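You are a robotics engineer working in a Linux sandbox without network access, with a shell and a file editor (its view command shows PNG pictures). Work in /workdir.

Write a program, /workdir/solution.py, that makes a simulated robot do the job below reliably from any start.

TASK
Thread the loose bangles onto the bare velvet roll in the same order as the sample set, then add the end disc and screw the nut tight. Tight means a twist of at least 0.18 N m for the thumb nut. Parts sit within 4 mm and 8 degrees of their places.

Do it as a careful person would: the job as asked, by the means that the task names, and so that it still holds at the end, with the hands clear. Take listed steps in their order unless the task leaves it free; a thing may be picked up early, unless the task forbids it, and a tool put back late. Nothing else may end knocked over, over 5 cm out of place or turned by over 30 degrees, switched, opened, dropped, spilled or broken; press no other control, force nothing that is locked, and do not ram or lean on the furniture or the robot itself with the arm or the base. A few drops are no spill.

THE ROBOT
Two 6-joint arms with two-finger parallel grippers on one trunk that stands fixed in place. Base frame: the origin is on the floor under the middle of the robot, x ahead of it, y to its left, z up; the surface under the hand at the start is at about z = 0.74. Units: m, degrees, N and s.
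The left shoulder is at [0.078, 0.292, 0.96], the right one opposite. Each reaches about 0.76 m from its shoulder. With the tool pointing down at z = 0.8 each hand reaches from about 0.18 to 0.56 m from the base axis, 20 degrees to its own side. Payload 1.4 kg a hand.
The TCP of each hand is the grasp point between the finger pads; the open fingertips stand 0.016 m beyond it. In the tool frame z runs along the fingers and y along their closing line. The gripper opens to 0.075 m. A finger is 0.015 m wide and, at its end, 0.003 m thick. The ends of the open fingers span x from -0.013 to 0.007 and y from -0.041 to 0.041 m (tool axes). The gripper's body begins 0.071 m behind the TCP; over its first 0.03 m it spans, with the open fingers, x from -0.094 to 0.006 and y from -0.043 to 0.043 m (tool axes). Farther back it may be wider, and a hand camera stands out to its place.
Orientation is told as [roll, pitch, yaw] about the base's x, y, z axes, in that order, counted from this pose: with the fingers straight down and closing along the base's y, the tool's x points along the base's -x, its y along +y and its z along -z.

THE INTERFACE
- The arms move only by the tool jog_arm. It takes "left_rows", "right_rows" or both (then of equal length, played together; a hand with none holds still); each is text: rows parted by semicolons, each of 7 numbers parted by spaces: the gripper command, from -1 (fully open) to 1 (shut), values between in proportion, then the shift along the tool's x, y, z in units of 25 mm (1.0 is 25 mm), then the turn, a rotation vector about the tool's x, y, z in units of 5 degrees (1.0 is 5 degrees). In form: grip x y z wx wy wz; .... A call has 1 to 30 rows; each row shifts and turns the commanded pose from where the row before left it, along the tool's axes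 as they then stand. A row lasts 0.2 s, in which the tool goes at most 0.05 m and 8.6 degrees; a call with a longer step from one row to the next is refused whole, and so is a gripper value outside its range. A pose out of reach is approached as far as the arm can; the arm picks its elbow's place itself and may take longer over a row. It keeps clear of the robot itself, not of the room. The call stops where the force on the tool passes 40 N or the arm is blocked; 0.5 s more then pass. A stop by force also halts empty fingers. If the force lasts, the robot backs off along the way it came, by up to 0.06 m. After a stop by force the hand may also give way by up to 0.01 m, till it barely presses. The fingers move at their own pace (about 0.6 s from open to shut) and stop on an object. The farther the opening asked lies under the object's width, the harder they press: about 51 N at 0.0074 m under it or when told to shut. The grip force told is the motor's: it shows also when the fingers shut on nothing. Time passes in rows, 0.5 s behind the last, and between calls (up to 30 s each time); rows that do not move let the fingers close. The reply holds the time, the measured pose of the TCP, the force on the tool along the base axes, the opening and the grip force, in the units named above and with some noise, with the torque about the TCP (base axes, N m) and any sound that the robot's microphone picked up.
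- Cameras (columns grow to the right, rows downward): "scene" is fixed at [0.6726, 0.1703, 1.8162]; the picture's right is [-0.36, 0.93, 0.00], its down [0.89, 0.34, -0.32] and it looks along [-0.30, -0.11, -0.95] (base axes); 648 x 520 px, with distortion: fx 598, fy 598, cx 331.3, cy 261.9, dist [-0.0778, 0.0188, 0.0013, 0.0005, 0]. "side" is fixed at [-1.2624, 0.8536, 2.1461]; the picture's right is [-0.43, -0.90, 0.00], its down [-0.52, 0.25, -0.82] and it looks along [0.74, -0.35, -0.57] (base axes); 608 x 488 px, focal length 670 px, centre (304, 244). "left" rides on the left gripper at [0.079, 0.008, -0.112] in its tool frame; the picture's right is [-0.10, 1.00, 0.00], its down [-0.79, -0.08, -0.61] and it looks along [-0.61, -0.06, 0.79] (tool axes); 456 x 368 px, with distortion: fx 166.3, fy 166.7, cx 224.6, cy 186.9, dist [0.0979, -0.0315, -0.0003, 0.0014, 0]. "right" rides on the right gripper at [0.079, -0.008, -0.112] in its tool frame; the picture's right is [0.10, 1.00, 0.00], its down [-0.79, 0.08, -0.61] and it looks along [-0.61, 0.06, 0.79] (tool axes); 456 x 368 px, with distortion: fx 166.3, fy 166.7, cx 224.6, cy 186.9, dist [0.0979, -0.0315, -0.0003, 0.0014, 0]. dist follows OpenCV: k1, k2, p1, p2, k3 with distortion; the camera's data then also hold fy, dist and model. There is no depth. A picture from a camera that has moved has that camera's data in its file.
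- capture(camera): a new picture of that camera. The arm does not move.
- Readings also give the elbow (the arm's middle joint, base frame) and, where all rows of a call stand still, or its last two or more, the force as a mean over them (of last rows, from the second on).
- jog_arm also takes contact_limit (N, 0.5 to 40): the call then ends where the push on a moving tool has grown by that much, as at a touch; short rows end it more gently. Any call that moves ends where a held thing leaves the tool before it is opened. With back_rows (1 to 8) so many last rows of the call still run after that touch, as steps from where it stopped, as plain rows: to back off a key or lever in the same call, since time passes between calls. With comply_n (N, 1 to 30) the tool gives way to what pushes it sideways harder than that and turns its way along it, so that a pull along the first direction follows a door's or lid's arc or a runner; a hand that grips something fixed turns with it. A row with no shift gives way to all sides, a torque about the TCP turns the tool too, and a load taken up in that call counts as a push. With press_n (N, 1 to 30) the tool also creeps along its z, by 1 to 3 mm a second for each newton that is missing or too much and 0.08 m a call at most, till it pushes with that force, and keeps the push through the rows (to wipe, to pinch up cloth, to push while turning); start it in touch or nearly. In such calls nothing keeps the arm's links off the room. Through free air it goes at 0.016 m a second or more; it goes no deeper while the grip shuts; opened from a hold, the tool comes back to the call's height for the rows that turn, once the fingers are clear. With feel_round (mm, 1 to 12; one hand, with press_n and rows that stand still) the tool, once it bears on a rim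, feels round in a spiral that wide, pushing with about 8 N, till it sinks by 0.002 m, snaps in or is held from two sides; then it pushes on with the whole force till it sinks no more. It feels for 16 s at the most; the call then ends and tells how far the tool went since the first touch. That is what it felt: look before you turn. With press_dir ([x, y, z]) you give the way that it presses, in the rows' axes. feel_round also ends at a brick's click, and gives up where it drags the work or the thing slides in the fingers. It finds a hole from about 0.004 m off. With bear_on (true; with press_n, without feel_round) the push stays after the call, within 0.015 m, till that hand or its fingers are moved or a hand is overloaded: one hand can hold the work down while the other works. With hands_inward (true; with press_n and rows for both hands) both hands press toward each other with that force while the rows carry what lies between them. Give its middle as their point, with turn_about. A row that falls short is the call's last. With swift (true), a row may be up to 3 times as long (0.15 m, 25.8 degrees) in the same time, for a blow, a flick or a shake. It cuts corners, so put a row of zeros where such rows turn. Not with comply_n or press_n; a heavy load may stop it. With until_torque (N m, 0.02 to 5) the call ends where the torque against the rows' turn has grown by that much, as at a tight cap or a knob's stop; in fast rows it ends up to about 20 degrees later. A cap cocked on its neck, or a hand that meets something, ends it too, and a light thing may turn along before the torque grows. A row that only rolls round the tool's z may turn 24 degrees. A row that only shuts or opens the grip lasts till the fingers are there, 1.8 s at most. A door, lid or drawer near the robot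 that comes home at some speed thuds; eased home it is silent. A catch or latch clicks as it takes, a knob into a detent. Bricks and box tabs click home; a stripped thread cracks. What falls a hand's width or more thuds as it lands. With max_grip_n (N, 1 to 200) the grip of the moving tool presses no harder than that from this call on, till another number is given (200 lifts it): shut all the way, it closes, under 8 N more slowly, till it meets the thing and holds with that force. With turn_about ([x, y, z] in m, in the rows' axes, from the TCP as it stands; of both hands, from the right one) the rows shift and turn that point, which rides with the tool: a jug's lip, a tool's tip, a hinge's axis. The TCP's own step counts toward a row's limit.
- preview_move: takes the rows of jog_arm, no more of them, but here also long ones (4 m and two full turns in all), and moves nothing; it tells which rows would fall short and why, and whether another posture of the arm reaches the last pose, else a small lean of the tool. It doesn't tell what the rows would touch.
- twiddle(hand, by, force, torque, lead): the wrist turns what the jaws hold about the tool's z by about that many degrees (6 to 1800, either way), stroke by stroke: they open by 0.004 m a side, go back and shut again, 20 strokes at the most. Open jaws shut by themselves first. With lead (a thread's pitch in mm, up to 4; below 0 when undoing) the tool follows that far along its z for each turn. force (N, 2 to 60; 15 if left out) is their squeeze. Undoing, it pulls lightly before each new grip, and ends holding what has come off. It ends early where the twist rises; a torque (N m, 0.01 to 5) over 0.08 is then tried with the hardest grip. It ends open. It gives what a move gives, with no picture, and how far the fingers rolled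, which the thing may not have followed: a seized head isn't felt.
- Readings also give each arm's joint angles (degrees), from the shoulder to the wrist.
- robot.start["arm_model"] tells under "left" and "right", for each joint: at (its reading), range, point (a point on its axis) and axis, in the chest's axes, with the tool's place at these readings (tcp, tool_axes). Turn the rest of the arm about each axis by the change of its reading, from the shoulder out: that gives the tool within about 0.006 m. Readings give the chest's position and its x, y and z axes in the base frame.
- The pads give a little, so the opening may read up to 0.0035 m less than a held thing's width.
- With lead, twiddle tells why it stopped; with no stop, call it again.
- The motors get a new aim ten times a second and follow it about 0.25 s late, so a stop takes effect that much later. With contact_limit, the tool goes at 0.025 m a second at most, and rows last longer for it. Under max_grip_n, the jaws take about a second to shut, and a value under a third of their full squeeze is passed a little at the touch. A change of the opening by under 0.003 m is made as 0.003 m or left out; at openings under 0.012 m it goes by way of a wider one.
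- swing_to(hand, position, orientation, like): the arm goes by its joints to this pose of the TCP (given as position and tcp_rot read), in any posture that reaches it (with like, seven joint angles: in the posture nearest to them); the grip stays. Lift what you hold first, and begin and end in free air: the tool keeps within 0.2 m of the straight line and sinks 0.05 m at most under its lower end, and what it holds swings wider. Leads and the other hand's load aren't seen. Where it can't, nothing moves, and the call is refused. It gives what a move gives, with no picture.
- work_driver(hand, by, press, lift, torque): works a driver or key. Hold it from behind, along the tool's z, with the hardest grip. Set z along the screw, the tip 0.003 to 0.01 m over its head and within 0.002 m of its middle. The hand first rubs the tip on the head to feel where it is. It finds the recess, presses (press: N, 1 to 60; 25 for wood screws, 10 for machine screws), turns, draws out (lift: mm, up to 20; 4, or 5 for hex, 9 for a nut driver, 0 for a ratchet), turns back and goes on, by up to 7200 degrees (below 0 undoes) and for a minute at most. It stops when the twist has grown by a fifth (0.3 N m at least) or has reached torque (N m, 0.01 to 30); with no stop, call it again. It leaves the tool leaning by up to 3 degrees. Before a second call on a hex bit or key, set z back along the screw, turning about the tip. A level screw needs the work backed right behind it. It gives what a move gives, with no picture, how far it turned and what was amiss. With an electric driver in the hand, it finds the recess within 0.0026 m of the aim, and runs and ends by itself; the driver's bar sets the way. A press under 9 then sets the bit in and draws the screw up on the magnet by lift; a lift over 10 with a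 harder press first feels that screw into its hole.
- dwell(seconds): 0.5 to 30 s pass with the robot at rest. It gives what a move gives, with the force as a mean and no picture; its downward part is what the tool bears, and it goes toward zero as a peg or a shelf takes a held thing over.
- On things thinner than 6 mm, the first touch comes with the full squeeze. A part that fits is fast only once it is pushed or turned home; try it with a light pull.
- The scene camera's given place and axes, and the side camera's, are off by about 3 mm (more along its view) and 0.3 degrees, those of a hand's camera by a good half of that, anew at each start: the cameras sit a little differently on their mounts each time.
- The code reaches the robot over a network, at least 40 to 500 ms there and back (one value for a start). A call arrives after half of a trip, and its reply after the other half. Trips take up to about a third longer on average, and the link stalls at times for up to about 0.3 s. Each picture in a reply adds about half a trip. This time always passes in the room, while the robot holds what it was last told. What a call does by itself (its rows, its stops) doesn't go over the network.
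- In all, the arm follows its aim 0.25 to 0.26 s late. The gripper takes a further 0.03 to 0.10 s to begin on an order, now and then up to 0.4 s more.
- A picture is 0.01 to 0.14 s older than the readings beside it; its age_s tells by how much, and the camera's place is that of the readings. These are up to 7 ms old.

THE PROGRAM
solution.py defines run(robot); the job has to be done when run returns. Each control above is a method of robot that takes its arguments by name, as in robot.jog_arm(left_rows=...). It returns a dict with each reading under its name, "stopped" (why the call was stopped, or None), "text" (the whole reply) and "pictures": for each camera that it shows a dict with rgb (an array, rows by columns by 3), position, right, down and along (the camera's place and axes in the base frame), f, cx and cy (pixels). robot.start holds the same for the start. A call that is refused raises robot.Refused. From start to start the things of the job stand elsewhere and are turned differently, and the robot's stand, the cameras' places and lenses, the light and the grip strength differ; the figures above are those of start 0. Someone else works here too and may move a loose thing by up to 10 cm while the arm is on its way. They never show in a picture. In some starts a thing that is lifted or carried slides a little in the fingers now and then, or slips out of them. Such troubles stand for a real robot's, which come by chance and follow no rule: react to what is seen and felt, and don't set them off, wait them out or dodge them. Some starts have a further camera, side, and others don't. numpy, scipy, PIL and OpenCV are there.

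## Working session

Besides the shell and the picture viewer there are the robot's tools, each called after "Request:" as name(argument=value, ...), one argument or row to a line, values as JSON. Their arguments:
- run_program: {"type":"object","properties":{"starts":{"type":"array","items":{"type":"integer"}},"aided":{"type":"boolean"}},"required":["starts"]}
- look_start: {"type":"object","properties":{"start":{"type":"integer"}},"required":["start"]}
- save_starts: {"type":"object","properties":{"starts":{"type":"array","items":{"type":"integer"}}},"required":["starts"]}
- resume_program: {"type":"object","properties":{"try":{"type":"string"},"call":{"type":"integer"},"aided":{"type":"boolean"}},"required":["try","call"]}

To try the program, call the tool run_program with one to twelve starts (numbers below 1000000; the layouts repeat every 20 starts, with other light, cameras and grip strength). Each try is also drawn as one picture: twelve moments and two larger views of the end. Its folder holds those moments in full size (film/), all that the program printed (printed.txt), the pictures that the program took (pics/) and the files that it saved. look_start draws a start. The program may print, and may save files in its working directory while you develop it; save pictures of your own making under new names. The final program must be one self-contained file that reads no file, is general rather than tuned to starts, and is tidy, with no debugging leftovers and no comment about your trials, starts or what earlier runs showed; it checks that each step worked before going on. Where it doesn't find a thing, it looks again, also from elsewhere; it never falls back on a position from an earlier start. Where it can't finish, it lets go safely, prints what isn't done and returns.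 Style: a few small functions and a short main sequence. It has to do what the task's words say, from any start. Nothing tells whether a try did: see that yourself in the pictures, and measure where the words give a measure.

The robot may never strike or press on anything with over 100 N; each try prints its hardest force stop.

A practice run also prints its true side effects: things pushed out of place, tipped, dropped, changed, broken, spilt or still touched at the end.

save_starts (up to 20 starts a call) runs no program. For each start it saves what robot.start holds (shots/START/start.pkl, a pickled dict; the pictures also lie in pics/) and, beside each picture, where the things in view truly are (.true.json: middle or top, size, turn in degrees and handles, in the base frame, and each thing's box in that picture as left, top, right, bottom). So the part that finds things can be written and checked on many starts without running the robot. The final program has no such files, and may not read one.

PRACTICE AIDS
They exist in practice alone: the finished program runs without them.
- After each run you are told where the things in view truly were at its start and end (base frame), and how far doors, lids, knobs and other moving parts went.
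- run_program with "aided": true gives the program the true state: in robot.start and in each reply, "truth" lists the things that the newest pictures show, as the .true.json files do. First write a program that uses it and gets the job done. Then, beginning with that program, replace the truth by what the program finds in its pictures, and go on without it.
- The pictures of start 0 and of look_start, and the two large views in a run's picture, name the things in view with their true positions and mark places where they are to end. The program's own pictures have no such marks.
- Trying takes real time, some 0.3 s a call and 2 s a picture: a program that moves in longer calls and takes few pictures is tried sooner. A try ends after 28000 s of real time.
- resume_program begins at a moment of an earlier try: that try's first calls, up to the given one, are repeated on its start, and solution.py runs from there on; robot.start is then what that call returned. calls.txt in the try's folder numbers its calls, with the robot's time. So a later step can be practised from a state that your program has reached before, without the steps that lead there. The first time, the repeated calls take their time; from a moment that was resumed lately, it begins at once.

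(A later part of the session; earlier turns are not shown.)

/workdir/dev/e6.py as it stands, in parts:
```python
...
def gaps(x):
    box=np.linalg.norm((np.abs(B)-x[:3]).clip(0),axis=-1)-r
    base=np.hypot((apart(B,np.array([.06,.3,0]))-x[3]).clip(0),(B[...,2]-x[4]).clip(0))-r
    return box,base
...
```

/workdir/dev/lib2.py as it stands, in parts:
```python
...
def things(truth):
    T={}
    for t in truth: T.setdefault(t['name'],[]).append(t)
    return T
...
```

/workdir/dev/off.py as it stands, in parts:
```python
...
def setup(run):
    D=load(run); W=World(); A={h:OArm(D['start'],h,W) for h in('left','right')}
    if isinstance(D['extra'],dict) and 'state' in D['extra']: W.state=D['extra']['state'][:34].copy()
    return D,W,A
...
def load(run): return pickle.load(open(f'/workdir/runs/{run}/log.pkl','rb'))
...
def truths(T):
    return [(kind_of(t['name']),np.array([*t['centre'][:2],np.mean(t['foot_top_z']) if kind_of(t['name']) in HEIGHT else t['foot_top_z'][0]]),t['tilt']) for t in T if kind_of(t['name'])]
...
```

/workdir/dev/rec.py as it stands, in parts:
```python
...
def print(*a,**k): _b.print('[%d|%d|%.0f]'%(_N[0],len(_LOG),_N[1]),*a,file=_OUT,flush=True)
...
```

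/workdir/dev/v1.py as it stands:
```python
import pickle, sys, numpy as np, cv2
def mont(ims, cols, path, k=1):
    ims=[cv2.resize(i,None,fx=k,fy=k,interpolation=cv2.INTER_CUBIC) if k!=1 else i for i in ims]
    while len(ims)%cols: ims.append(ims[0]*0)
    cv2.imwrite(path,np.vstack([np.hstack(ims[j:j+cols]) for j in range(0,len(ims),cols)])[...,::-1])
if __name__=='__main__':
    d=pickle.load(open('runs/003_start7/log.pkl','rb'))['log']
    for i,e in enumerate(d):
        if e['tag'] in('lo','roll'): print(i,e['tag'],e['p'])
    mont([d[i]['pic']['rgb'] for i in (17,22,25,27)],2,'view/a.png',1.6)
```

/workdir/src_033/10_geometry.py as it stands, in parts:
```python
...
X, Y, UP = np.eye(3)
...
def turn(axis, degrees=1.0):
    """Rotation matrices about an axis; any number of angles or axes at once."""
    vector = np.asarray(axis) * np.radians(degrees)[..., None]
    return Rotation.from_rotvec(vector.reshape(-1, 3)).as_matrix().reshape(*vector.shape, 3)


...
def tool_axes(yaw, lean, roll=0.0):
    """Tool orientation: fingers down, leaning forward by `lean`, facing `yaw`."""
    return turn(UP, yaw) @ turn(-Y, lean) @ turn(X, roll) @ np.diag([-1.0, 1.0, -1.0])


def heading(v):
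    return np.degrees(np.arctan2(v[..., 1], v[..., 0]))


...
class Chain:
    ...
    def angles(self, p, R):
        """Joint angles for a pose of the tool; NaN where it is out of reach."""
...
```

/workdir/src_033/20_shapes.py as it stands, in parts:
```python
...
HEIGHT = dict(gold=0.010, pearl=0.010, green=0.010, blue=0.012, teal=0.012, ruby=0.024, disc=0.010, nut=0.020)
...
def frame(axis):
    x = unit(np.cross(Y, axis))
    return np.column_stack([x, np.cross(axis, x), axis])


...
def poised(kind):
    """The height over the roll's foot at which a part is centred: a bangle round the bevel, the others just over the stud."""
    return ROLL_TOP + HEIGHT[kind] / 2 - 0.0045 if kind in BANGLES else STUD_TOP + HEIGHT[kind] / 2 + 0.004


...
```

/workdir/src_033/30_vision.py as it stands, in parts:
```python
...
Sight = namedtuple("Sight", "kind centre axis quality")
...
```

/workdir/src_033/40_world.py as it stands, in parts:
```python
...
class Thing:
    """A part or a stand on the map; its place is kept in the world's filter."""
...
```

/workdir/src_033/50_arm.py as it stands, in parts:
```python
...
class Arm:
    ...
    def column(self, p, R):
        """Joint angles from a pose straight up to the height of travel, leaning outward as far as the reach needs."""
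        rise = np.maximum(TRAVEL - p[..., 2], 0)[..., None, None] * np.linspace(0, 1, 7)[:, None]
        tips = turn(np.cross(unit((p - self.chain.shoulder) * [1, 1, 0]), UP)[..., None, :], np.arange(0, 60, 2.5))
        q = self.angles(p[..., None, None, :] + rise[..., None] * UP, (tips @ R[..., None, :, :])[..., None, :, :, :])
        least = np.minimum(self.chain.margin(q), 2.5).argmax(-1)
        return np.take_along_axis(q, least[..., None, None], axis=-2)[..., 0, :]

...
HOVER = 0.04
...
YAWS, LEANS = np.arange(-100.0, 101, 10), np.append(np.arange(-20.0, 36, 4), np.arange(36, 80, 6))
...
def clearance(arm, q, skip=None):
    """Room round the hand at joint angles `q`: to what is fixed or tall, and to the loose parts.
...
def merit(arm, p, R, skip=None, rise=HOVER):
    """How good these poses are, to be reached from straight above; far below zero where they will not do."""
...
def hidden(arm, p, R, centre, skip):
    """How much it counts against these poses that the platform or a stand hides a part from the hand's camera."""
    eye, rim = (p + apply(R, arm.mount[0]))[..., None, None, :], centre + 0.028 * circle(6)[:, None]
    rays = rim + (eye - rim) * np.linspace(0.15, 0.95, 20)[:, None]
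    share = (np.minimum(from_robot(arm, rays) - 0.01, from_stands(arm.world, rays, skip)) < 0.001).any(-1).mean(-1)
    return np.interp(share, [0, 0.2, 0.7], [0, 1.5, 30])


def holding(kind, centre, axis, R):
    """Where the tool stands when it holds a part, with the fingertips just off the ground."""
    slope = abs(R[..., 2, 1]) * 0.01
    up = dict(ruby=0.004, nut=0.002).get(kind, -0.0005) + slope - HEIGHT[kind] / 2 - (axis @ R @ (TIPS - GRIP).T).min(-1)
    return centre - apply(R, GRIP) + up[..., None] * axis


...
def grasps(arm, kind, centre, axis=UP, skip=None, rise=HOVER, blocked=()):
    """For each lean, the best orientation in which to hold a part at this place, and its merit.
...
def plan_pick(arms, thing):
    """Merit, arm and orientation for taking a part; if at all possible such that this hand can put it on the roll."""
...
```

```bash
cd /workdir && grep -v "  low\|RENEW" runs/033_start817/out.txt | cut -c1-210 | tail -120 | head -150
```

```text
[74|22|220] grip miss (+0.2 -0.1 -0.6)
[77|22|224] LEFT right_rows stopped in row 2 (right hand): the held thing left the tool; the commanded pose is now the measured one
[80|23|228] held gold q0.73 in(+1.5 +0.1 +10.1) L16.1/1 g57.3 T(+0.0 -4.1 +2.1) tilt 1
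[84|23|242] watch 19.323 33.676 -6.324 0.207
[111|32|295] sunk gold 0.0 TRUE(+0.8 -0.6 +164.0) 2/0 g57.3
[112|32|298] TEXT heard: thud
[114|33|301] check gold q0.72 gain +0.47 caught z149 tilt 42 q0.31 [(27, 0)]
[114|33|301] ===== teal
[120|34|325] inspect right teal [ 0.262 -0.418  0.759] tilt 0 teal q0.75 d (+0.0 -0.1 -0.0) tilt 0 T(-0.5 -3.9 +1.7) tilt 0 
[123|35|335] track right teal [ 0.262 -0.418  0.759] tilt 0 teal q0.75 d (-0.3 -0.6 +0.1) tilt 1 T(-0.5 -3.9 +1.7) tilt 0 m1(+2.4 +0.1 -3.4)
[125|36|338] track right teal [ 0.262 -0.418  0.759] tilt 0 teal q0.75 d (+0.3 +0.1 -0.5) tilt 1 T(-0.7 -4.3 +1.8) tilt 0 m1(-0.7 -0.4 -1.1)
[128|37|343] track right teal [ 0.262 -0.418  0.758] tilt 0 teal q0.75 d (-0.3 +0.1 +0.1) tilt 1 T(-0.5 -4.2 +1.5) tilt 0 
[128|37|343] grip miss (-0.1 -0.7 -0.2)
[133|38|350] held teal q0.74 in(+0.2 +0.1 +10.7) L15.9/1 g58.1 T(-0.3 -4.6 +1.1) tilt 1
[137|38|366] watch 19.307 33.677 -6.323 0.207
[153|45|394] sunk teal 0.0 TRUE(+0.0 +0.0 +162.0) 2/0 g58.1
[156|46|400] check teal q0.68 gain +0.34 caught z149 tilt 41 q0.35 [(38, 0)]
[156|46|400] ===== pearl
[162|47|421] inspect right pearl [0.37  0.034 0.756] tilt 0 pearl q0.64 d (-0.7 -0.8 +1.8) tilt 0 T(+2.5 -3.9 +0.1) tilt 0 
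[165|48|431] track right pearl [0.37  0.034 0.756] tilt 0 pearl q0.63 d (-0.4 -2.7 +2.4) tilt 2 T(+2.5 -3.9 +0.1) tilt 0 m1(+3.2 -0.6 +2.4)
[167|49|434] track right pearl [0.371 0.033 0.757] tilt 0 pearl q0.61 d (-0.7 -1.2 +1.3) tilt 1 T(+2.9 -5.0 +0.6) tilt 0 m1(-0.2 +0.3 -0.8)
[170|50|440] track right pearl [0.371 0.033 0.757] tilt 0 pearl q0.60 d (-0.2 +0.2 -0.1) tilt 1 T(+2.8 -5.4 +0.9) tilt 0 
[170|50|440] grip miss (+0.2 +0.5 +0.2)
[173|50|443] LEFT right_rows stopped in row 2 (right hand): the held thing left the tool; the commanded pose is now the measured one
[176|51|447] held pearl q0.46 in(+2.6 -0.0 +6.9) L17.8/0 g57.0 T(+1.3 -6.5 +4.8) tilt 0
[179|51|458] watch 19.322 33.683 -6.317 0.206
[196|58|489] sunk pearl 0.0 TRUE(+0.8 -0.6 +163.0) 2/0 g57.0
[199|59|495] check pearl q0.65 gain +0.53 caught z149 tilt 43 q0.28 [(49, 0)]
[199|59|495] ===== blue
[205|60|517] inspect right blue [ 0.234 -0.189  0.758] tilt 0 blue q0.74 d (+1.1 +0.2 +0.4) tilt 0 T(-0.2 -3.3 +1.2) tilt 0 
[208|61|528] track right blue [ 0.234 -0.189  0.758] tilt 0 blue q0.75 d (+0.7 -0.0 +0.2) tilt 0 T(-0.2 -3.3 +1.2) tilt 0 m1(+0.6 -1.9 -3.9)
[210|62|531] track right blue [ 0.234 -0.189  0.758] tilt 0 blue q0.74 d (+0.4 +0.2 +0.1) tilt 0 T(+0.2 -3.4 +1.4) tilt 0 m1(+1.0 -0.0 +0.6)
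[213|63|536] track right blue [ 0.234 -0.189  0.759] tilt 0 blue q0.72 d (-0.1 -0.0 +0.4) tilt 1 T(+0.4 -3.2 +1.5) tilt 0 
[213|63|536] grip miss (+0.6 +0.0 -0.5)
[218|64|544] held blue q0.54 in(+2.7 -0.4 +23.9) L-12.1/-2 g58.2 T(-3.9 -1.9 +23.4) tilt 0
[218|64|544] the blue part is not in the fingers; trying again
[225|65|564] inspect right blue [ 0.233 -0.19   0.758] tilt 0 blue q0.71 d (-0.0 +0.0 -0.2) tilt 0 T(+0.8 -2.9 +0.7) tilt 0 
[228|66|573] track right blue [ 0.233 -0.19   0.758] tilt 0 blue q0.68 d (-0.1 -0.4 -0.3) tilt 1 T(+0.8 -2.9 +0.7) tilt 0 m1(+0.5 +1.1 -0.3)
[230|67|576] track right blue [ 0.233 -0.19   0.757] tilt 0 blue q0.69 d (-0.4 -0.4 +0.7) tilt 1 T(+0.8 -3.2 +0.5) tilt 0 m1(+0.6 +0.2 -0.6)
[233|68|581] track right blue [ 0.233 -0.19   0.758] tilt 0 blue q0.69 d (+0.1 -0.5 +0.3) tilt 1 T(+0.6 -3.3 +0.8) tilt 0 
[233|68|581] grip miss (+0.6 +0.8 -0.2)
[238|69|589] held blue q0.76 in(-0.6 +0.0 +10.1) L7.7/-0 g58.3 T(+1.2 -3.1 +1.1) tilt 0
[242|69|602] watch 19.177 33.669 -6.331 0.207
[256|76|625] sunk blue 0.0 TRUE(+0.0 +0.0 +163.0) 1/0 g58.3
[257|76|629] TEXT heard: thud
[259|77|631] check blue q0.68 gain +0.34 caught z150 tilt 39 q0.29 [(60, 0)]
[259|77|631] ===== green
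[265|78|653] inspect right green [ 0.371 -0.196  0.756] tilt 0 green q0.70 d (-0.2 +0.1 +0.3) tilt 0 T(+0.3 -4.9 -0.1) tilt 0 
[268|79|661] track right green [ 0.371 -0.196  0.756] tilt 0 green q0.69 d (+0.0 +0.2 +0.3) tilt 0 T(+0.3 -4.9 -0.1) tilt 0 m1(+1.6 +0.2 -1.4)
[270|80|664] track right green [ 0.371 -0.196  0.756] tilt 0 green q0.71 d (-0.3 +0.2 -0.1) tilt 0 T(+0.3 -4.8 +0.1) tilt 0 m1(+0.3 -0.8 -1.2)
[273|81|669] track right green [ 0.371 -0.196  0.756] tilt 0 green q0.69 d (-0.0 +0.1 -0.2) tilt 0 T(+0.2 -4.6 -0.0) tilt 0 
[273|81|669] grip miss (+0.7 -1.3 -0.8)
[276|81|673] LEFT right_rows stopped in row 2 (right hand): the held thing left the tool; the commanded pose is now the measured one
[279|82|677] held green q0.70 in(+2.4 -0.0 +8.2) L15.9/1 g56.8 T(-0.2 -3.1 +2.6) tilt 1
[283|82|690] watch 19.274 33.67 -6.33 0.206
[297|89|713] sunk green 0.0 TRUE(+0.0 +0.0 +162.0) 2/0 g56.8
[300|90|719] check green q0.67 gain +0.36 caught z149 tilt 42 q0.28 [(71, 0)]
[300|90|719] ===== ruby
[306|91|741] inspect left ruby [0.496 0.135 0.76 ] tilt 0 ruby q0.65 d (+0.3 +0.1 +1.2) tilt 0 T(+4.0 -3.2 -2.8) tilt 0 
[309|92|751] track left ruby [0.496 0.135 0.76 ] tilt 0 ruby q0.66 d (-1.2 -2.0 +0.6) tilt 1 T(+4.0 -3.2 -2.8) tilt 0 m1(+3.4 -0.5 +1.8)
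[312|93|757] track left ruby [0.495 0.133 0.76 ] tilt 0 ruby q0.64 d (-1.0 +0.0 +0.8) tilt 1 T(+3.3 -4.6 -2.5) tilt 0 m2(+0.8 +1.0 +0.2)
[315|94|762] track left ruby [0.495 0.133 0.761] tilt 0 ruby q0.61 d (-1.0 +0.4 +1.1) tilt 2 T(+3.0 -4.8 -2.3) tilt 0 
[315|94|762] grip miss (+1.7 +0.5 -0.6)
[318|94|765] LEFT left_rows stopped in row 2 (left hand): the held thing left the tool; the commanded pose is now the measured one
[321|95|770] held ruby q0.67 in(+1.8 -0.5 +4.3) L25.1/0 g56.6 T(-0.1 -2.8 +1.1) tilt 1
[324|95|780] watch 19.495 -50.065 -10.065 0.206
[339|102|806] sunk ruby 0.0 TRUE(+0.0 +0.0 +168.0) 3/0 g56.6
[342|103|813] check ruby q0.65 gain +0.07 caught z156 tilt 39 q0.26 [(87, 0)]
[342|103|813] ===== green
[348|104|837] inspect left green [0.259 0.293 0.751] tilt 9 green q0.71 d (-1.0 +0.9 +0.5) tilt 9 T(+4.5 -2.7 +0.8) tilt 10 
[351|105|846] track left green [0.259 0.293 0.751] tilt 9 green q0.71 d (+0.1 -1.4 +0.2) tilt 10 T(+4.5 -2.7 +0.8) tilt 10 m1(+2.6 -0.4 -5.1)
[353|106|850] track left green [0.26  0.292 0.751] tilt 10 green q0.70 d (+0.2 -0.5 -0.1) tilt 10 T(+4.5 -3.5 +0.7) tilt 10 m1(-0.1 -0.5 -2.1)
[356|107|855] track left green [0.26  0.292 0.751] tilt 10 green q0.66 d (-0.1 +0.5 -0.0) tilt 10 T(+4.6 -3.9 +0.5) tilt 10 
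[356|107|855] grip miss (-0.4 -0.5 -0.6)
[361|108|863] held green q0.35 in(+7.3 +1.1 +24.3) L28.0/1 g58.2 T(-2.8 -7.7 +22.4) tilt 10
[361|108|863] the green part is not in the fingers; trying again
[367|109|879] inspect left green [0.254 0.295 0.75 ] tilt 8 green q0.75 d (-0.6 -0.1 +0.2) tilt 8 T(+4.9 -2.3 +1.3) tilt 9 
[373|110|904] track left green [0.254 0.295 0.75 ] tilt 8 green q0.70 d (-0.8 +0.8 +0.3) tilt 9 T(+4.9 -2.3 +1.3) tilt 9 m1(+0.2 +1.0 -1.2)
[375|111|908] track left green [0.254 0.295 0.75 ] tilt 9 green q0.71 d (+0.1 +0.3 -0.3) tilt 9 T(+4.6 -2.1 +1.2) tilt 9 m1(-0.1 +0.6 +0.9)
[378|112|912] track left green [0.254 0.295 0.75 ] tilt 9 green q0.68 d (-0.2 +0.8 +0.1) tilt 9 T(+4.6 -1.9 +1.0) tilt 9 
[378|112|912] grip miss (-0.1 -0.5 -0.3)
[381|112|916] LEFT left_rows stopped in row 2 (left hand): the held thing left the tool; the commanded pose is now the measured one
[384|113|921] held green q0.75 in(+2.1 -0.9 +10.3) L23.5/1 g56.8 T(+4.0 -2.2 +1.0) tilt 9
[389|113|942] watch 19.496 -50.059 -10.059 0.207
[403|120|965] sunk green 0.0 TRUE(+0.0 +0.0 +164.0) 1/0 g56.8
[406|121|972] check green q0.67 gain +0.33 caught z148 tilt 43 q0.27 [(70, 0), (104, 0)]
[406|121|972] ===== blue
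[413|122|1000] inspect right blue [0.2   0.015 0.757] tilt 18 none T(+1.2 -2.5 +0.5) tilt 20 
[464|138|1125] map blue(0.20,0.02) disc(0.45,0.22) gold(0.21,0.11) nut(0.25,-0.05) pearl(0.36,-0.45) teal(0.44,0.32)
[471|139|1183] inspect right blue [0.2   0.016 0.757] tilt 11 none T(+0.9 -2.5 +0.8) tilt 20 
[475|140|1195] inspect right blue [0.2   0.016 0.757] tilt 11 none T(+0.9 -2.5 +0.8) tilt 20 
[475|140|1195] no blue part is found within reach; trying again
[528|156|1323] map blue(0.20,0.02) disc(0.45,0.22) gold(0.21,0.11) nut(0.25,-0.05) pearl(0.36,-0.45) teal(0.44,0.33)
[535|157|1380] inspect right blue [0.2   0.016 0.757] tilt 17 none T(+0.5 -1.9 +0.8) tilt 20 
[535|157|1380] no blue part is found within reach; trying again
[588|173|1509] map blue(0.20,0.02) disc(0.45,0.22) gold(0.21,0.11) nut(0.25,-0.05) pearl(0.36,-0.45) teal(0.44,0.32)
[595|174|1566] inspect right blue [0.199 0.016 0.757] tilt 18 none T(+0.3 -2.4 +0.7) tilt 20 
[595|174|1566] no blue part is found within reach; trying again
[648|190|1695] map blue(0.20,0.02) disc(0.45,0.22) gold(0.21,0.11) nut(0.25,-0.05) pearl(0.36,-0.45) teal(0.44,0.32)
[655|191|1753] inspect right blue [0.199 0.016 0.757] tilt 11 none T(+0.4 -2.2 +0.9) tilt 20 
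[659|192|1766] inspect right blue [0.199 0.016 0.757] tilt 11 none T(+0.4 -2.2 +0.9) tilt 20 
[659|192|1766] no blue part is found within reach; trying again
[712|208|1893] map blue(0.20,0.02) disc(0.45,0.22) gold(0.21,0.11) nut(0.25,-0.05) pearl(0.36,-0.45) teal(0.44,0.33)
[719|209|1951] inspect right blue [0.199 0.016 0.757] tilt 17 none T(+0.0 -1.7 +1.1) tilt 20 
[719|209|1951] no blue part is found within reach; trying again
[772|225|2078] map blue(0.20,0.02) disc(0.45,0.22) gold(0.21,0.11) nut(0.25,-0.05) pearl(0.36,-0.45) teal(0.44,0.32)
[779|226|2134] inspect right blue [0.199 0.016 0.757] tilt 18 none T(-0.1 -1.7 +0.9) tilt 20 
[779|226|2134] no blue part is found within reach; trying again
[832|242|2263] map blue(0.20,0.02) disc(0.45,0.22) gold(0.21,0.11) nut(0.25,-0.05) pearl(0.36,-0.45) teal(0.44,0.32)
[839|243|2321] inspect right blue [0.199 0.016 0.757] tilt 12 none T(+0.3 -2.1 +0.9) tilt 20 
[843|244|2333] inspect right blue [0.199 0.016 0.757] tilt 12 none T(+0.3 -2.1 +0.9) tilt 20 
[843|244|2333] no blue part is found within reach; trying again
[896|260|2461] map blue(0.20,0.02) disc(0.45,0.22) gold(0.21,0.11) nut(0.25,-0.05) pearl(0.36,-0.45) teal(0.44,0.33)
[903|261|2518] inspect right blue [0.199 0.016 0.757] tilt 17 none T(-0.0 -1.7 +1.1) tilt 20 
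[903|261|2518] no blue part is found within reach; trying again
[956|277|2646] map blue(0.20,0.02) disc(0.45,0.22) gold(0.21,0.11) nut(0.25,-0.05) pearl(0.36,-0.45) teal(0.44,0.33)
[963|278|2703] inspect right blue [0.199 0.016 0.757] tilt 18 none T(-0.2 -1.6 +0.8) tilt 20 
[963|278|2703] no blue part is found within reach; trying again
[965|278|2709] Not finished: the blue part does not get onto the roll. On the roll: gold, teal, pearl, blue, green, ruby, green; the nut is not tight.
[970|278|2728] cpu 584 wall 3729
```

```bash
cd /workdir && rm -f view/*.png; cat dev/mm.py | head -40; python3 - <<'E'
import pickle,numpy as np,cv2
L=pickle.load(open('runs/033_start817/log.pkl','rb'))['log']
ims=[cv2.resize(L[i]['pic']['rgb'][...,::-1],None,fx=1.5,fy=1.5,interpolation=cv2.INTER_CUBIC) for i in (121,138,139,156)]
cv2.imwrite('view/a.png',np.vstack([np.hstack(ims[:2]),np.hstack(ims[2:])]))
for i in (121,138,139,156):
    print(L[i]['read']['right_position'],L[i]['read']['right_tcp_rot'],np.round(L[i]['pic']['position'],3))
print([t for t in L[121]['truth'] if 'blue' in t['name']])
E
```

```text
"""mm.py half k RUN:idx,idx RUN:idx ... [-n]: crops from several runs"""
from off import *
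s=int(sys.argv[1]); k=float(sys.argv[2]); ims=[]
for a in sys.argv[3:]:
    if a[0]=='-': continue
    run,idx=a.split(':'); run=glob.glob(f'/workdir/runs/{run.replace("_","_start")}')[0].split('/')[-1]; D,W,A=setup(run)
    for i in eval('['+idx+']'):
        e=D['log'][i]; v=vw(D,W,A,i); items=[]
        for corner,sq,c,ax in e['note'].get('items',[]):
            sh=Shape(*corner); sh.squeeze=sq; items.append((sh,c,ax,''))
        cx,cy=228,165
        if items: _,c,ax,_=max(items,key=lambda t:t[1][2]); cx,cy=v.pixel(c+(.1*ax if c[2]<.76 and len(items[0][0].corner)>7 else 0)).clip(s,[456-s,368-s]).astype(int)
        box=None if s>150 else (cx-s,cx+s,cy-s,cy+s)
        im=draw(v,items if '-n' not in sys.argv else [],k,box).copy(); cv2.putText(im,run[-3:]+':'+str(i),(4,16),0,.55,(255,255,0),2); ims.append(im)
mont(ims,max(1,1700//ims[0].shape[1]),'view/a.png')
[0.2008, 0.0172, 0.8175] [-1.0, 3.1, 6.4] [0.129 0.004 0.934]
[0.1984, 0.017, 0.8161] [-0.1, -2.1, 6.8] [ 0.117 -0.     0.925]
[0.199, 0.0161, 0.8153] [3.1, -2.3, -12.6] [0.115 0.021 0.923]
[0.2002, 0.018, 0.8184] [-0.7, 4.1, 6.5] [0.131 0.004 0.936]
[{'name': 'blue silk bangle', 'centre': [0.199, 0.018, 0.756], 'size': [0.063, 0.063, 0.012], 'yaw': -173.0, 'tilt': 20, 'foot_top_z': [0.739, 0.774]}, {'name': 'blue silk bangle', 'centre': [0.38, -0.081, 0.81], 'size': [0.063, 0.063, 0.012], 'yaw': 145.0, 'tilt': 0, 'foot_top_z': [0.804, 0.817]}]
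```

View /workdir/view/a.png

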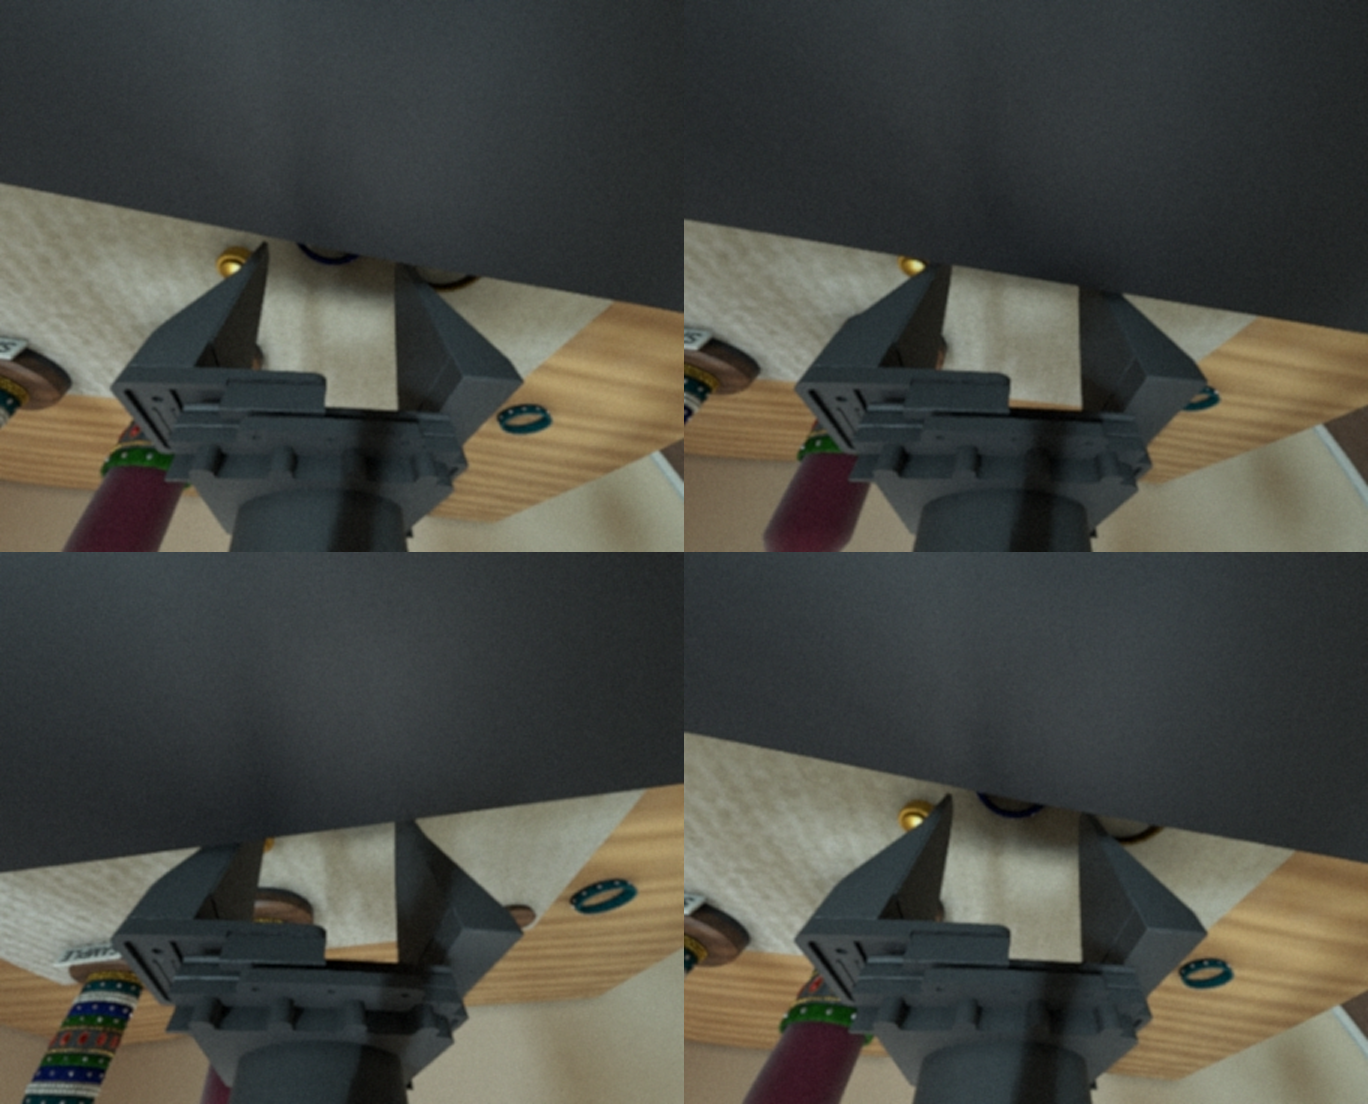

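```bash
cd /workdir && cat dev/off.py; cat dev/g5.py; grep -n "not in the fingers" -B3 runs/033_start8*/out.txt | grep -v "inspect" | cut -c12-200
```

```text
import pickle,sys,glob,time
for f in ('10_geometry','20_shapes','30_vision','40_world'): exec(open(f'/workdir/src/{f}.py').read())
sys.path.insert(0,'/workdir/dev')
from v1 import mont
np.set_printoptions(precision=4,suppress=True,linewidth=220)
exec(open('/workdir/src/50_arm.py').read())
class _R:
    def __init__(s,start): s.start=start
class OArm(Arm):
    def __init__(s,start,side,world): super().__init__(_R(start),side,world)
    def view(s,pic,gap=.075):
        v=View(dict(pic,gap=gap),s); return v
def setup(run):
    D=load(run); W=World(); A={h:OArm(D['start'],h,W) for h in('left','right')}
    if isinstance(D['extra'],dict) and 'state' in D['extra']: W.state=D['extra']['state'][:34].copy()
    return D,W,A
def vw(D,W,A,i):
    e=D['log'][i]
    if 'state' in e: W.state[:34]=e['state']
    return A[e['side']].view(e['pic'],e['read'][e['side']+'_finger_gap'])
def load(run): return pickle.load(open(f'/workdir/runs/{run}/log.pkl','rb'))
def kind_of(name):
    for k in list(HEIGHT)+['sample','roll']:
        if k in name: return k
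def truths(T):
    return [(kind_of(t['name']),np.array([*t['centre'][:2],np.mean(t['foot_top_z']) if kind_of(t['name']) in HEIGHT else t['foot_top_z'][0]]),t['tilt']) for t in T if kind_of(t['name'])]
def draw(v,items,k=2,box=None):
    im=cv2.resize((v.rgb-12).astype(np.uint8),None,fx=k,fy=k,interpolation=cv2.INTER_CUBIC)
    for shape,c,ax,txt in items:
        P,T,W,sh=edges(v,shape,c,ax)
        if len(P):
            for (x,y),w in zip((v.pixel(c+P)+.5)*k-.5,W): cv2.circle(im,(int(x*16),int(y*16)),10 if k<5 else 24,(255,0,0) if w>.5 else (0,255,255),-1,cv2.LINE_AA,4)
        x,y=np.int32((v.pixel(c)+.5)*k).clip(-999,9999); cv2.putText(im,txt,(int(x)+8,int(y)),0,.5,(255,255,0),1,cv2.LINE_AA)
    return im if box is None else im[int(box[2]*k):int(box[3]*k),int(box[0]*k):int(box[1]*k)]
def hue0(c): return c[0]-c[1],c[2]-c[1]
from g2 import *
def dbg(*a): pass
rng=np.random.default_rng(int(sys.argv[1]) if len(sys.argv)>1 else 0)
for n in range(20):
    W,arms,b=world(n,rng); s=''
    if len(W.stands)<2: print(n,'no stands'); continue
    roll=W.stands['roll']; vals=[]; seen={}; t0=time.time()
    for t in W.things:
        val,arm,R=plan_pick(arms,t); lean=np.degrees(np.arcsin(-R[:,0]@t.axis)); vals.append(val)
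        if val<-5: s+=' %s(%.2f,%.2f)%.0f'%(t.kind,*t.place[:2],val); continue
        if t.kind=='nut': continue
        key=arm.side[0]+'%.0f'%lean
        if key in seen: continue
        p=holding(t.kind,t.place,t.axis,R); arm.held=Held(t.kind,R.T@(t.place-p),lean)
        v,yaw=plan_carry(arm,roll.place+poised(t.kind)*UP,lean,roll); R=tool_axes(yaw,lean); p=roll.place+ROLL_TOP*UP-R@arm.held.centre
        o=arm.other; o.q=o.angles(np.array([0.23, 0.45 * o.out, 1.14]), tool_axes(30 * o.out, 45))
        t1=time.time(); w,p2,R2=plan_watch(arm,p,R); eye=p2+R2@o.mount[0]; ray=unit((roll.place-eye)*[1,1,0])
        seen[key]='%s:%.0f/%.0f d%.0f a%.0f o%.0f'%(key,v,w,apart(eye,roll.place)*100,np.degrees(np.arccos(abs(ray@R[:,1]))),angle(ray,unit(R2[:,2]*[1,1,0])))
    print(n,roll.place[:2].round(2),s,'|',' ; '.join(seen.values()),'t %.1f/%.2f'%((t1-t0)/13,time.time()-t1))
art814/out.txt-152-[522|145|1145] track right pearl [ 0.443 -0.399  0.755] tilt 0 pearl q0.46 d (+0.4 -0.3 -0.4) tilt 3 T(-13.6 +1.1 -0.9) tilt 0 
art814/out.txt-153-[522|145|1145] grip miss (+0.3 +0.0 -0.7)
art814/out.txt-154-[527|146|1151] held pearl q0.50 in(+11.3 +0.5 +26.0) L29.4/-2 g57.2 T(-16.8 +9.3 +14.7) tilt 0
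art814/out.txt:155:[527|146|1151] the pearl part is not in the fingers; trying again

art817/out.txt-57-[213|63|536] track right blue [ 0.234 -0.189  0.759] tilt 0 blue q0.72 d (-0.1 -0.0 +0.4) tilt 1 T(+0.4 -3.2 +1.5) tilt 0 
art817/out.txt-58-[213|63|536] grip miss (+0.6 +0.0 -0.5)
art817/out.txt-59-[218|64|544] held blue q0.54 in(+2.7 -0.4 +23.9) L-12.1/-2 g58.2 T(-3.9 -1.9 +23.4) tilt 0
art817/out.txt:60:[218|64|544] the blue part is not in the fingers; trying again

art817/out.txt-106-[356|107|855] track left green [0.26  0.292 0.751] tilt 10 green q0.66 d (-0.1 +0.5 -0.0) tilt 10 T(+4.6 -3.9 +0.5) tilt 10 
art817/out.txt-107-[356|107|855] grip miss (-0.4 -0.5 -0.6)
art817/out.txt-108-[361|108|863] held green q0.35 in(+7.3 +1.1 +24.3) L28.0/1 g58.2 T(-2.8 -7.7 +22.4) tilt 10
art817/out.txt:109:[361|108|863] the green part is not in the fingers; trying again

art819/out.txt-54-[204|61|508] track left blue [ 0.395 -0.024  0.758] tilt 0 blue q0.74 d (+0.1 +0.4 +0.1) tilt 1 T(-3.6 -0.7 +0.7) tilt 0 
art819/out.txt-55-[204|61|508] grip miss (-1.3 +0.9 -0.3)
art819/out.txt-56-[209|62|515] held blue q0.36 in(+11.5 +0.8 +14.3) L29.5/-1 g58.2 T(-9.1 +5.9 +24.0) tilt 0
art819/out.txt:57:[209|62|515] the blue part is not in the fingers; trying again

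art819/out.txt-116-[403|120|958] track right blue [ 0.393 -0.022  0.758] tilt 0 blue q0.73 d (-0.2 -0.8 +0.6) tilt 1 T(-3.7 -1.7 +0.5) tilt 0 
art819/out.txt-117-[403|120|958] grip miss (+0.2 +0.6 -0.3)
art819/out.txt-118-[408|121|965] held blue q0.42 in(+13.1 +0.6 +20.8) L31.2/-1 g57.7 T(-5.0 -6.1 +19.9) tilt 0
art819/out.txt:119:[408|121|965] the blue part is not in the fingers; trying again

art825/out.txt-57-[217|65|518] track left blue [ 0.234 -0.096  0.758] tilt 0 blue q0.69 d (-0.1 +0.1 +0.3) tilt 1 T(+2.8 -3.1 +1.3) tilt 0 
art825/out.txt-58-[217|65|518] grip miss (-0.7 -1.9 +2.2)
art825/out.txt-59-[222|66|526] held blue q0.43 in(+10.9 -0.0 +22.2) L22.2/0 g58.3 T(-1.3 +4.1 +24.7) tilt 0
art825/out.txt:60:[222|66|526] the blue part is not in the fingers; trying again

art825/out.txt-66-[247|71|594] held blue q0.73 in(+3.0 -3.3 +31.1) L-1.9/-1 g58.6 T(+1.9 -3.0 +11.4) tilt 0
art825/out.txt-67-[251|71|608] watch 18.599 139.745 -56.255 0.173
art825/out.txt-68-[256|72|620] held blue q0.28 in(-8.7 -6.7 +22.1) L12.2/-1 g58.6 T(+137.6 +63.4 +209.5) tilt 0
art825/out.txt:69:[256|72|620] the blue part is not in the fingers; trying again

art826/out.txt-144-[483|143|1003] track right pearl [ 0.377 -0.385  0.751] tilt 12 pearl q0.69 d (+0.3 -0.1 -0.6) tilt 12 T(-9.3 +1.0 +0.1) tilt 11 
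art826/out.txt-145-[483|143|1003] grip miss (-0.4 +0.0 +0.3)
art826/out.txt-146-[488|144|1009] held pearl q0.55 in(+4.0 -1.9 +33.4) L12.0/-0 g58.5 T(-14.9 +2.4 +16.4) tilt 11
art826/out.txt:147:[488|144|1009] the pearl part is not in the fingers; trying again
```

```bash
cd /workdir && grep -c "not in the fingers" runs/032_start8*/out.txt | tr '\n' ' ' | sed 's/runs\/032_start//g; s/\/out.txt//g'; echo; sed -n 210,219p runs/033_start817/calls.txt | cut -c1-330; grep -h "grip miss" runs/033_start8*/out.txt | sed 's/.*(//; s/)//' | python3 -c "
import sys,numpy as np
a=np.array([[float(x) for x in l.split()] for l in sys.stdin]); print(len(a),a.mean(0),a.std(0),np.percentile(abs(a),95,axis=0),abs(a).max(0))"; cat dev/g2.py
```

```text
800:0 801:0 802:2 803:0 804:0 805:0 806:2 807:2 808:0 809:1 810:0 811:0 
210 531.4 s capture
211 533.9 s jog_arm
212 536.0 s jog_arm
213 536.5 s capture
214 538.1 s jog_arm
215 540.4 s jog_arm
216 542.5 s jog_arm
217 544.2 s jog_arm
218 544.7 s capture
219 546.5 s jog_arm
173 [ 0.21156069 -0.21965318  0.08959538] [0.86477929 0.72452168 1.28247699] [1.74 1.6  2.5 ] [3.8 1.9 8.8]
from off import *
import json
def world(n,rng):
    class R: start=pickle.load(open(f'/workdir/shots/{n}/start.pkl','rb'))
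    tt={}
    for f in glob.glob(f'/workdir/shots/{n}/pics/*.true.json'):
        j=json.load(open(f)); j=j if isinstance(j,list) else j['things']
        for t in j: tt[str(t['centre'])]=t
    T=truths(tt.values()); W=World(); W.state=rng.normal(size=34)*np.tile(DOUBT,2)*np.tile([1]*8+[.3]*3+[1]*6,2); arms=[Arm(R,s,W) for s in('left','right')]; arms[0].other,arms[1].other=arms[::-1]
    for k,c,tilt in T:
        t=Thing(W,Sight(k,c,UP,1)); W.state[t.slot]=c
        if k in HEIGHT: W.things.append(t); t.tilts=turn(Y,tilt)@UP if c[0]>.49 else UP
        else: W.stands[k]=t
    return W,arms,[t for t in tt.values() if 'board' in t['name']]
if __name__=='__main__':
    rng=np.random.default_rng(0); cross=[]
    for n in range(20):
        W,arms,b=world(n,rng); s=''
        if n==0: print(arms[1].chain.low,arms[1].chain.high)
        if len(W.stands)<2: continue
        for t in W.things:
            if abs(t.place[1])>.15 and t.place[0]<.3:
                val,arm,R=plan_pick(arms,t)
                if arm.out*t.place[1]<0:
                    v2=plan_pick([arm.other],t)[0]; s+=' %s(%.2f,%.2f) %.0f/own %.0f;'%(t.kind,*t.place[:2],val,v2)
                    cross.append(hand_balls(arm,arm.column(holding(t.kind,t.place,UP,R)+HOVER*UP,R))[0].reshape(-1,30,3)*[1,arm.out,1] if 0 else (hand_balls(arm,arm.column(holding(t.kind,t.place,UP,R)+HOVER*UP,R)),arm.out))
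        ys=[t.place[1] for t in W.things]; print(n,b and b[0]['centre'][:2],'y %.2f..%.2f'%(min(ys),max(ys)),s)
    pickle.dump(cross,open('dev/cross.pkl','wb'))
```

```bash
cd /workdir && cat > dev/h1.py <<'E'
import pickle,glob,sys,numpy as np,re
rows=[]
for d in sorted(glob.glob(f'runs/{sys.argv[1]}_start*')):
    L=pickle.load(open(d+'/log.pkl','rb'))['log']
    for i,e in enumerate(L):
        N=e['note']
        if 'held' in N and i and 'track' in L[i-1]['note']:
            k=N['held'][0]; h=e['side']; g=e['read'][h+'_finger_gap']; f=e['read'][h+'_finger_force']
            c=N['held'][1]; T=[t for t in e['truth'] if k in t['name']]
            t=min(T,key=lambda t:np.linalg.norm(np.array(t['centre'])-c)) if T else None
            up=t is not None and t['centre'][2]>.775
            rows.append((d[-3:],i,k,h[0],g*1000,f,up,N['msg']))
for k in 'gold teal pearl blue green ruby'.split():
    print(k,' '.join('%.1f/%.1f%s'%(r[4],r[5],'' if r[6] else '!') for r in sorted(rows,key=lambda r:r[4]) if r[2]==k))
E
python3 dev/h1.py 033
```

```text
gold 56.8/5.4 56.9/4.4 57.0/5.3 57.2/4.4 57.3/3.5 57.3/3.8 57.5/2.8 57.6/3.6 57.6/3.7 57.6/4.2 57.8/4.0 57.8/3.6 58.2/2.3 58.2/1.7 58.2/1.9 58.2/2.2 58.3/2.1 58.3/2.1 58.3/3.4 58.5/2.9 58.5/2.7 58.5/3.7 58.6/2.2 58.6/2.8 58.6/2.3 58.7/3.5
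teal 56.4/2.5 56.6/2.0 56.6/0.2! 56.7/1.6 56.9/1.4 57.0/1.9 57.0/2.0 57.1/1.8 57.1/1.4 57.2/1.8 57.3/1.4 57.5/1.1 57.7/2.3 58.0/0.5 58.0/1.6 58.1/1.6 58.1/1.0 58.1/1.9 58.1/1.4 58.1/1.0 58.2/1.6 58.2/1.3 58.2/0.9 58.3/1.3 58.5/0.7 58.5/1.3 58.6/1.2
pearl 56.4/3.6 56.4/2.9 56.6/3.2 56.6/3.2 57.0/2.6 57.2/0.1! 57.3/2.2 57.4/2.1 57.5/1.7 57.6/2.3 57.6/2.3 57.6/2.5 57.6/2.2 58.0/2.6 58.0/1.5 58.0/1.9 58.1/1.7 58.1/1.9 58.2/1.4 58.2/1.4 58.2/1.9 58.3/1.9 58.3/2.2 58.3/2.3 58.3/2.5 58.5/0.0!
blue 56.4/2.2 57.0/1.5 57.0/1.5 57.2/1.2 57.3/1.2 57.4/2.0 57.4/1.5 57.4/2.2 57.5/1.7 57.6/1.6 57.7/0.1! 57.8/0.0! 57.8/1.4 57.9/1.2 58.0/1.7 58.1/1.4 58.1/1.2 58.2/0.0! 58.2/0.1! 58.2/0.9 58.3/1.4 58.3/1.3 58.3/1.4 58.3/1.5 58.3/0.1! 58.3/1.0 58.5/1.1 58.5/1.3 58.5/1.4 58.6/0.0! 58.8/3.3
green 56.5/2.2 56.8/2.1 56.8/1.8 56.8/1.5 56.9/1.3 57.0/1.8 57.0/1.4 57.2/1.5 57.2/1.8 57.2/1.0 57.3/1.1 57.3/2.1 57.4/1.2 57.5/1.8 57.8/1.2 57.8/1.1 57.9/1.5 58.0/1.2 58.0/1.3 58.1/0.3 58.2/0.1! 58.2/1.5 58.2/1.7 58.2/1.0 58.3/1.3 58.3/1.8
ruby 56.4/3.1 56.6/2.0 56.6/3.3 56.8/1.6 57.2/2.2 57.4/2.4 57.4/2.2 57.5/2.4 57.5/2.3 57.6/2.4 58.3/1.5 58.3/1.8 58.5/1.7
```

```bash
cd /workdir && cat > dev/g7.py <<'E'
from off import *
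def dbg(*a): pass
run=sys.argv[1]; i=int(sys.argv[2]); kind=sys.argv[3]
D,W,A=setup(run); e=D['log'][i]; W.state[:34]=e['state']; arms=[A['left'],A['right']]; arms[0].other,arms[1].other=arms[::-1]
for k,p in e['stands'].items(): W.stands[k]=Thing(W,Sight(k,p,UP,1))
W.stack=e['stack']
for k,c,tilt in truths(e['truth']):
    if k in HEIGHT and c[2]<.775 and k!=kind: t=Thing(W,Sight(k,c,UP,1)); W.things.append(t)
c=np.array(eval(sys.argv[4])); t=Thing(W,Sight(kind,c,UP,1)); W.things.append(t); t.tilts=turn(Y,float(sys.argv[5]))@UP
for arm in arms:
    R=frame(t.axis)@tool_axes(heading(c-arm.chain.shoulder)+YAWS,LEANS[:,None]); p=holding(kind,c,t.axis,R)
    m=merit(arm,p,R,t); h=hidden(arm,p,R,c,t)
    q = np.concatenate([arm.angles(p, R)[..., None, :], arm.column(p + HOVER * UP, R)], axis=-2)
    margin = np.minimum(arm.chain.margin(q[..., 0, :]), arm.chain.margin(arm.angles(p + HOVER * UP, R)))
    fixed, loose = (gaps.min(-1) for gaps in clearance(arm, q, t))
    print(arm.side,'yaws',' '.join('%4.0f'%y for y in heading(c-arm.chain.shoulder)+YAWS))
    for j,l in enumerate(LEANS[:17]):
        print('%4.0f      '%l,' '.join('%4.0f'%(a-b) if a>-50 else '   j' if mm<2.5 else 'c%3.0f'%max(f*1000,-99) for a,b,mm,f in zip(m[j],h[j],margin[j],fixed[j])))
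    print(grasps(arm,kind,W.stands['roll'].place+poised(kind)*UP,UP,W.stands['roll'],HOVER+.015)[1].round(0))
print(plan_pick(arms,t)[0])
E
python3 dev/g7.py 033_start817 121 blue "[.2,.015,.757]" -19
```

```text
left yaws -164 -154 -144 -134 -124 -114 -104  -94  -84  -74  -64  -54  -44  -34  -24  -14   -4    6   16   26   36
 -20       c-36 c-36 c-35 c-35 c-35 c-35 c-35 c-35 c-35 c-34 c-23 c-23 c-19 c -9 c  1  -27  -27  -27  -27 c -3 c-13
 -16       c-35 c-35 c-35 c-35 c-35 c-35 c-35 c-35 c-35 c-33 c-26 c-23 c-22 c-13 c -3  -27  -28  -28 c  1 c -8 c-17
 -12       c-35 c-35 c-35 c-35 c-35 c-35 c-35 c-35 c-35 c-31 c-27 c-23 c-23 c-17 c -7 c -4 c -5 c -5 c -4 c-12 c-21
  -8       c-35 c-35 c-35 c-35 c-35 c-35 c-35 c-35 c-35 c-30 c-28 c-23 c-23 c-21 c-12 c-11 c-13 c-13 c-11 c-16 c-23
  -4       c-35 c-35 c-35 c-35 c-35 c-35 c-35 c-35 c-32 c-29 c-27 c-25 c-23 c-23 c-18 c-20 c-21 c-21 c-20 c-20 c-23
   0       c-35 c-35 c-35 c-35 c-35 c-35 c-35 c-32 c-30 c-29 c-27 c-26 c-24 c-23 c-26 c-29 c-29 c-29 c-28 c-26 c-23
   4       c-35 c-35 c-35 c-35 c-35 c-34 c-31 c-29 c-29 c-28 c-27 c-26 c-27 c-29 c-29 c-29 c-29 c-29 c-29 c-29 c-29
   8       c-35 c-35 c-35 c-34 c-31 c-29 c-28 c-28 c-28 c-28 c-27 c-29 c-29 c-29 c-29 c-29 c-29 c-29 c-29 c-29 c-29
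  12       c-31 c-30 c-29 c-28 c-27 c-27 c-28 c-28 c-28 c-28 c-29 c-29 c-29 c-30 c-32 c-32 c-32 c-32 c-32 c-32 c-29
  16       c-25 c-25 c-24 c-24 c-25 c-26 c-27 c-28 c-28 c-29 c-29 c-30 c-32 c-32 c-32 c-32 c-32 c-32 c-32 c-32    j
  20       c-23 c-23 c-23 c-23 c-25 c-26 c-27 c-28 c-29 c-30 c-32 c-32 c-32 c-32 c-32 c-32 c-32 c-32 c-32 c-32    j
  24       c-23 c-23 c-23 c-23 c-25 c-26 c-28 c-30 c-31 c-32 c-33 c-34 c-35 c-35 c-35 c-35 c-34 c-35 c-35 c-35    j
  28       c-23 c-23 c-23 c-23 c-25 c-27 c-29 c-31 c-33 c-35 c-35 c-35 c-35 c-35 c-35 c-35 c-35 c-35 c-35    j    j
  32       c-23 c-23 c-23 c-23 c-24 c-29 c-31 c-33 c-35 c-35 c-35 c-35 c-35 c-35 c-35 c-35 c-35 c-35 c-35    j    j
  36       c-23 c-23 c-23 c-23 c-23 c-29 c-33 c-35 c-35 c-35 c-35 c-35 c-35 c-35 c-35 c-35 c-35 c-35 c-35    j    j
  42       c-23 c-23 c-23 c-23 c-23 c-26 c-35 c-35 c-35 c-35 c-35 c-35 c-35 c-35 c-35 c-35 c-35 c-35    j    j    j
  48       c-20 c-23 c-23 c-23 c-23 c-23 c-32 c-35 c-35 c-35 c-35 c-35 c-35 c-35 c-36 c-39 c-41 c-43    j    j    j
[-105. -105. -105. -105. -105. -105. -108. -108. -104. -104.    5.    5.    5.    5.    5.    5.    5.    5.    5.    5.    5.    5.]
right yaws  -34  -24  -14   -4    6   16   26   36   46   56   66   76   86   96  106  116  126  136  146  156  166
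 -20       c -8 c  2  -27  -27  -27  -27 c -1 c-10 c-20 c-23 c-23 c-31 c-35 c-35 c-35 c-35 c-35 c-35 c-35 c-35 c-35
 -16       c-12 c -3  -27  -27  -27  -27 c -5 c-14 c-23 c-23 c-24 c-32 c-35 c-35 c-35 c-35 c-35 c-35 c-35 c-35 c-35
 -12       c-16 c -7 c  2 c  1 c  2 c -1 c-10 c-18 c-23 c-23 c-25 c-30 c-35 c-35 c-35 c-35 c-35 c-35 c-35 c-35 c-35
  -8       c-20 c-11 c -6 c -7 c -6 c -5 c-14 c-22 c-23 c-23 c-26 c-29 c-35 c-35 c-35 c-35 c-35 c-35 c-35 c-35 c-35
  -4       c-23 c-16 c-15 c-15 c-15 c-14 c-18 c-23 c-23 c-24 c-27 c-28 c-33 c-35 c-35 c-35 c-35 c-35 c-35 c-35 c-35
   0       c-23 c-22 c-24 c-25 c-24 c-23 c-23 c-23 c-23 c-26 c-27 c-28 c-29 c-33 c-35 c-35 c-35 c-35 c-35 c-35 c-35
   4       c-28 c-29 c-29 c-29 c-29 c-29 c-29 c-26 c-25 c-26 c-27 c-28 c-28 c-29 c-31 c-34 c-35 c-35 c-35 c-35 c-35
   8       c-29 c-29 c-29 c-29 c-29 c-29 c-29 c-29 c-29 c-26 c-27 c-27 c-28 c-28 c-28 c-29 c-31 c-33 c-34 c-35 c-35
  12       c-29 c-30 c-32 c-32 c-32 c-31 c-29 c-29 c-29 c-29 c-29 c-28 c-28 c-28 c-27 c-27 c-27 c-27 c-28 c-29 c-29
  16       c-32 c-32 c-32 c-32 c-32 c-32 c-32 c-32 c-31 c-29 c-29 c-29 c-28 c-28 c-27 c-26 c-25 c-25 c-24 c-23 c-23
  20       c-32 c-32 c-32 c-32 c-32 c-32 c-33 c-33 c-32 c-32 c-31 c-30 c-29 c-28 c-27 c-26 c-25 c-23 c-23 c-23 c-23
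  24          j c-35 c-35 c-35 c-35 c-35 c-35 c-35 c-35 c-35 c-34 c-32 c-31 c-29 c-28 c-26 c-24 c-23 c-23 c-23 c-23
  28          j c-35 c-35 c-35 c-35 c-35 c-35 c-35 c-35 c-35 c-35 c-35 c-33 c-31 c-29 c-26 c-23 c-23 c-23 c-23 c-23
  32          j c-35 c-35 c-35 c-35 c-35 c-35 c-35 c-35 c-35 c-35 c-35 c-35 c-33 c-31 c-26 c-23 c-23 c-23 c-23 c-23
  36          j    j c-35 c-35 c-35 c-35 c-35 c-35 c-35 c-35 c-35 c-35 c-35 c-35 c-32 c-24 c-23 c-23 c-23 c-23 c-23
  42          j    j c-35 c-35 c-35 c-35 c-35 c-35 c-35 c-35 c-35 c-35 c-35 c-35 c-29 c-23 c-23 c-23 c-23 c-23 c-21
  48          j    j    j c-41 c-41 c-38 c-35 c-35 c-35 c-35 c-35 c-35 c-35 c-35 c-25 c-23 c-23 c-23 c-22 c-20 c-17
[4. 4. 4. 4. 4. 4. 4. 5. 5. 5. 5. 5. 5. 5. 5. 5. 5. 5. 5. 5. 5. 5.]
-48.73181890665954
```

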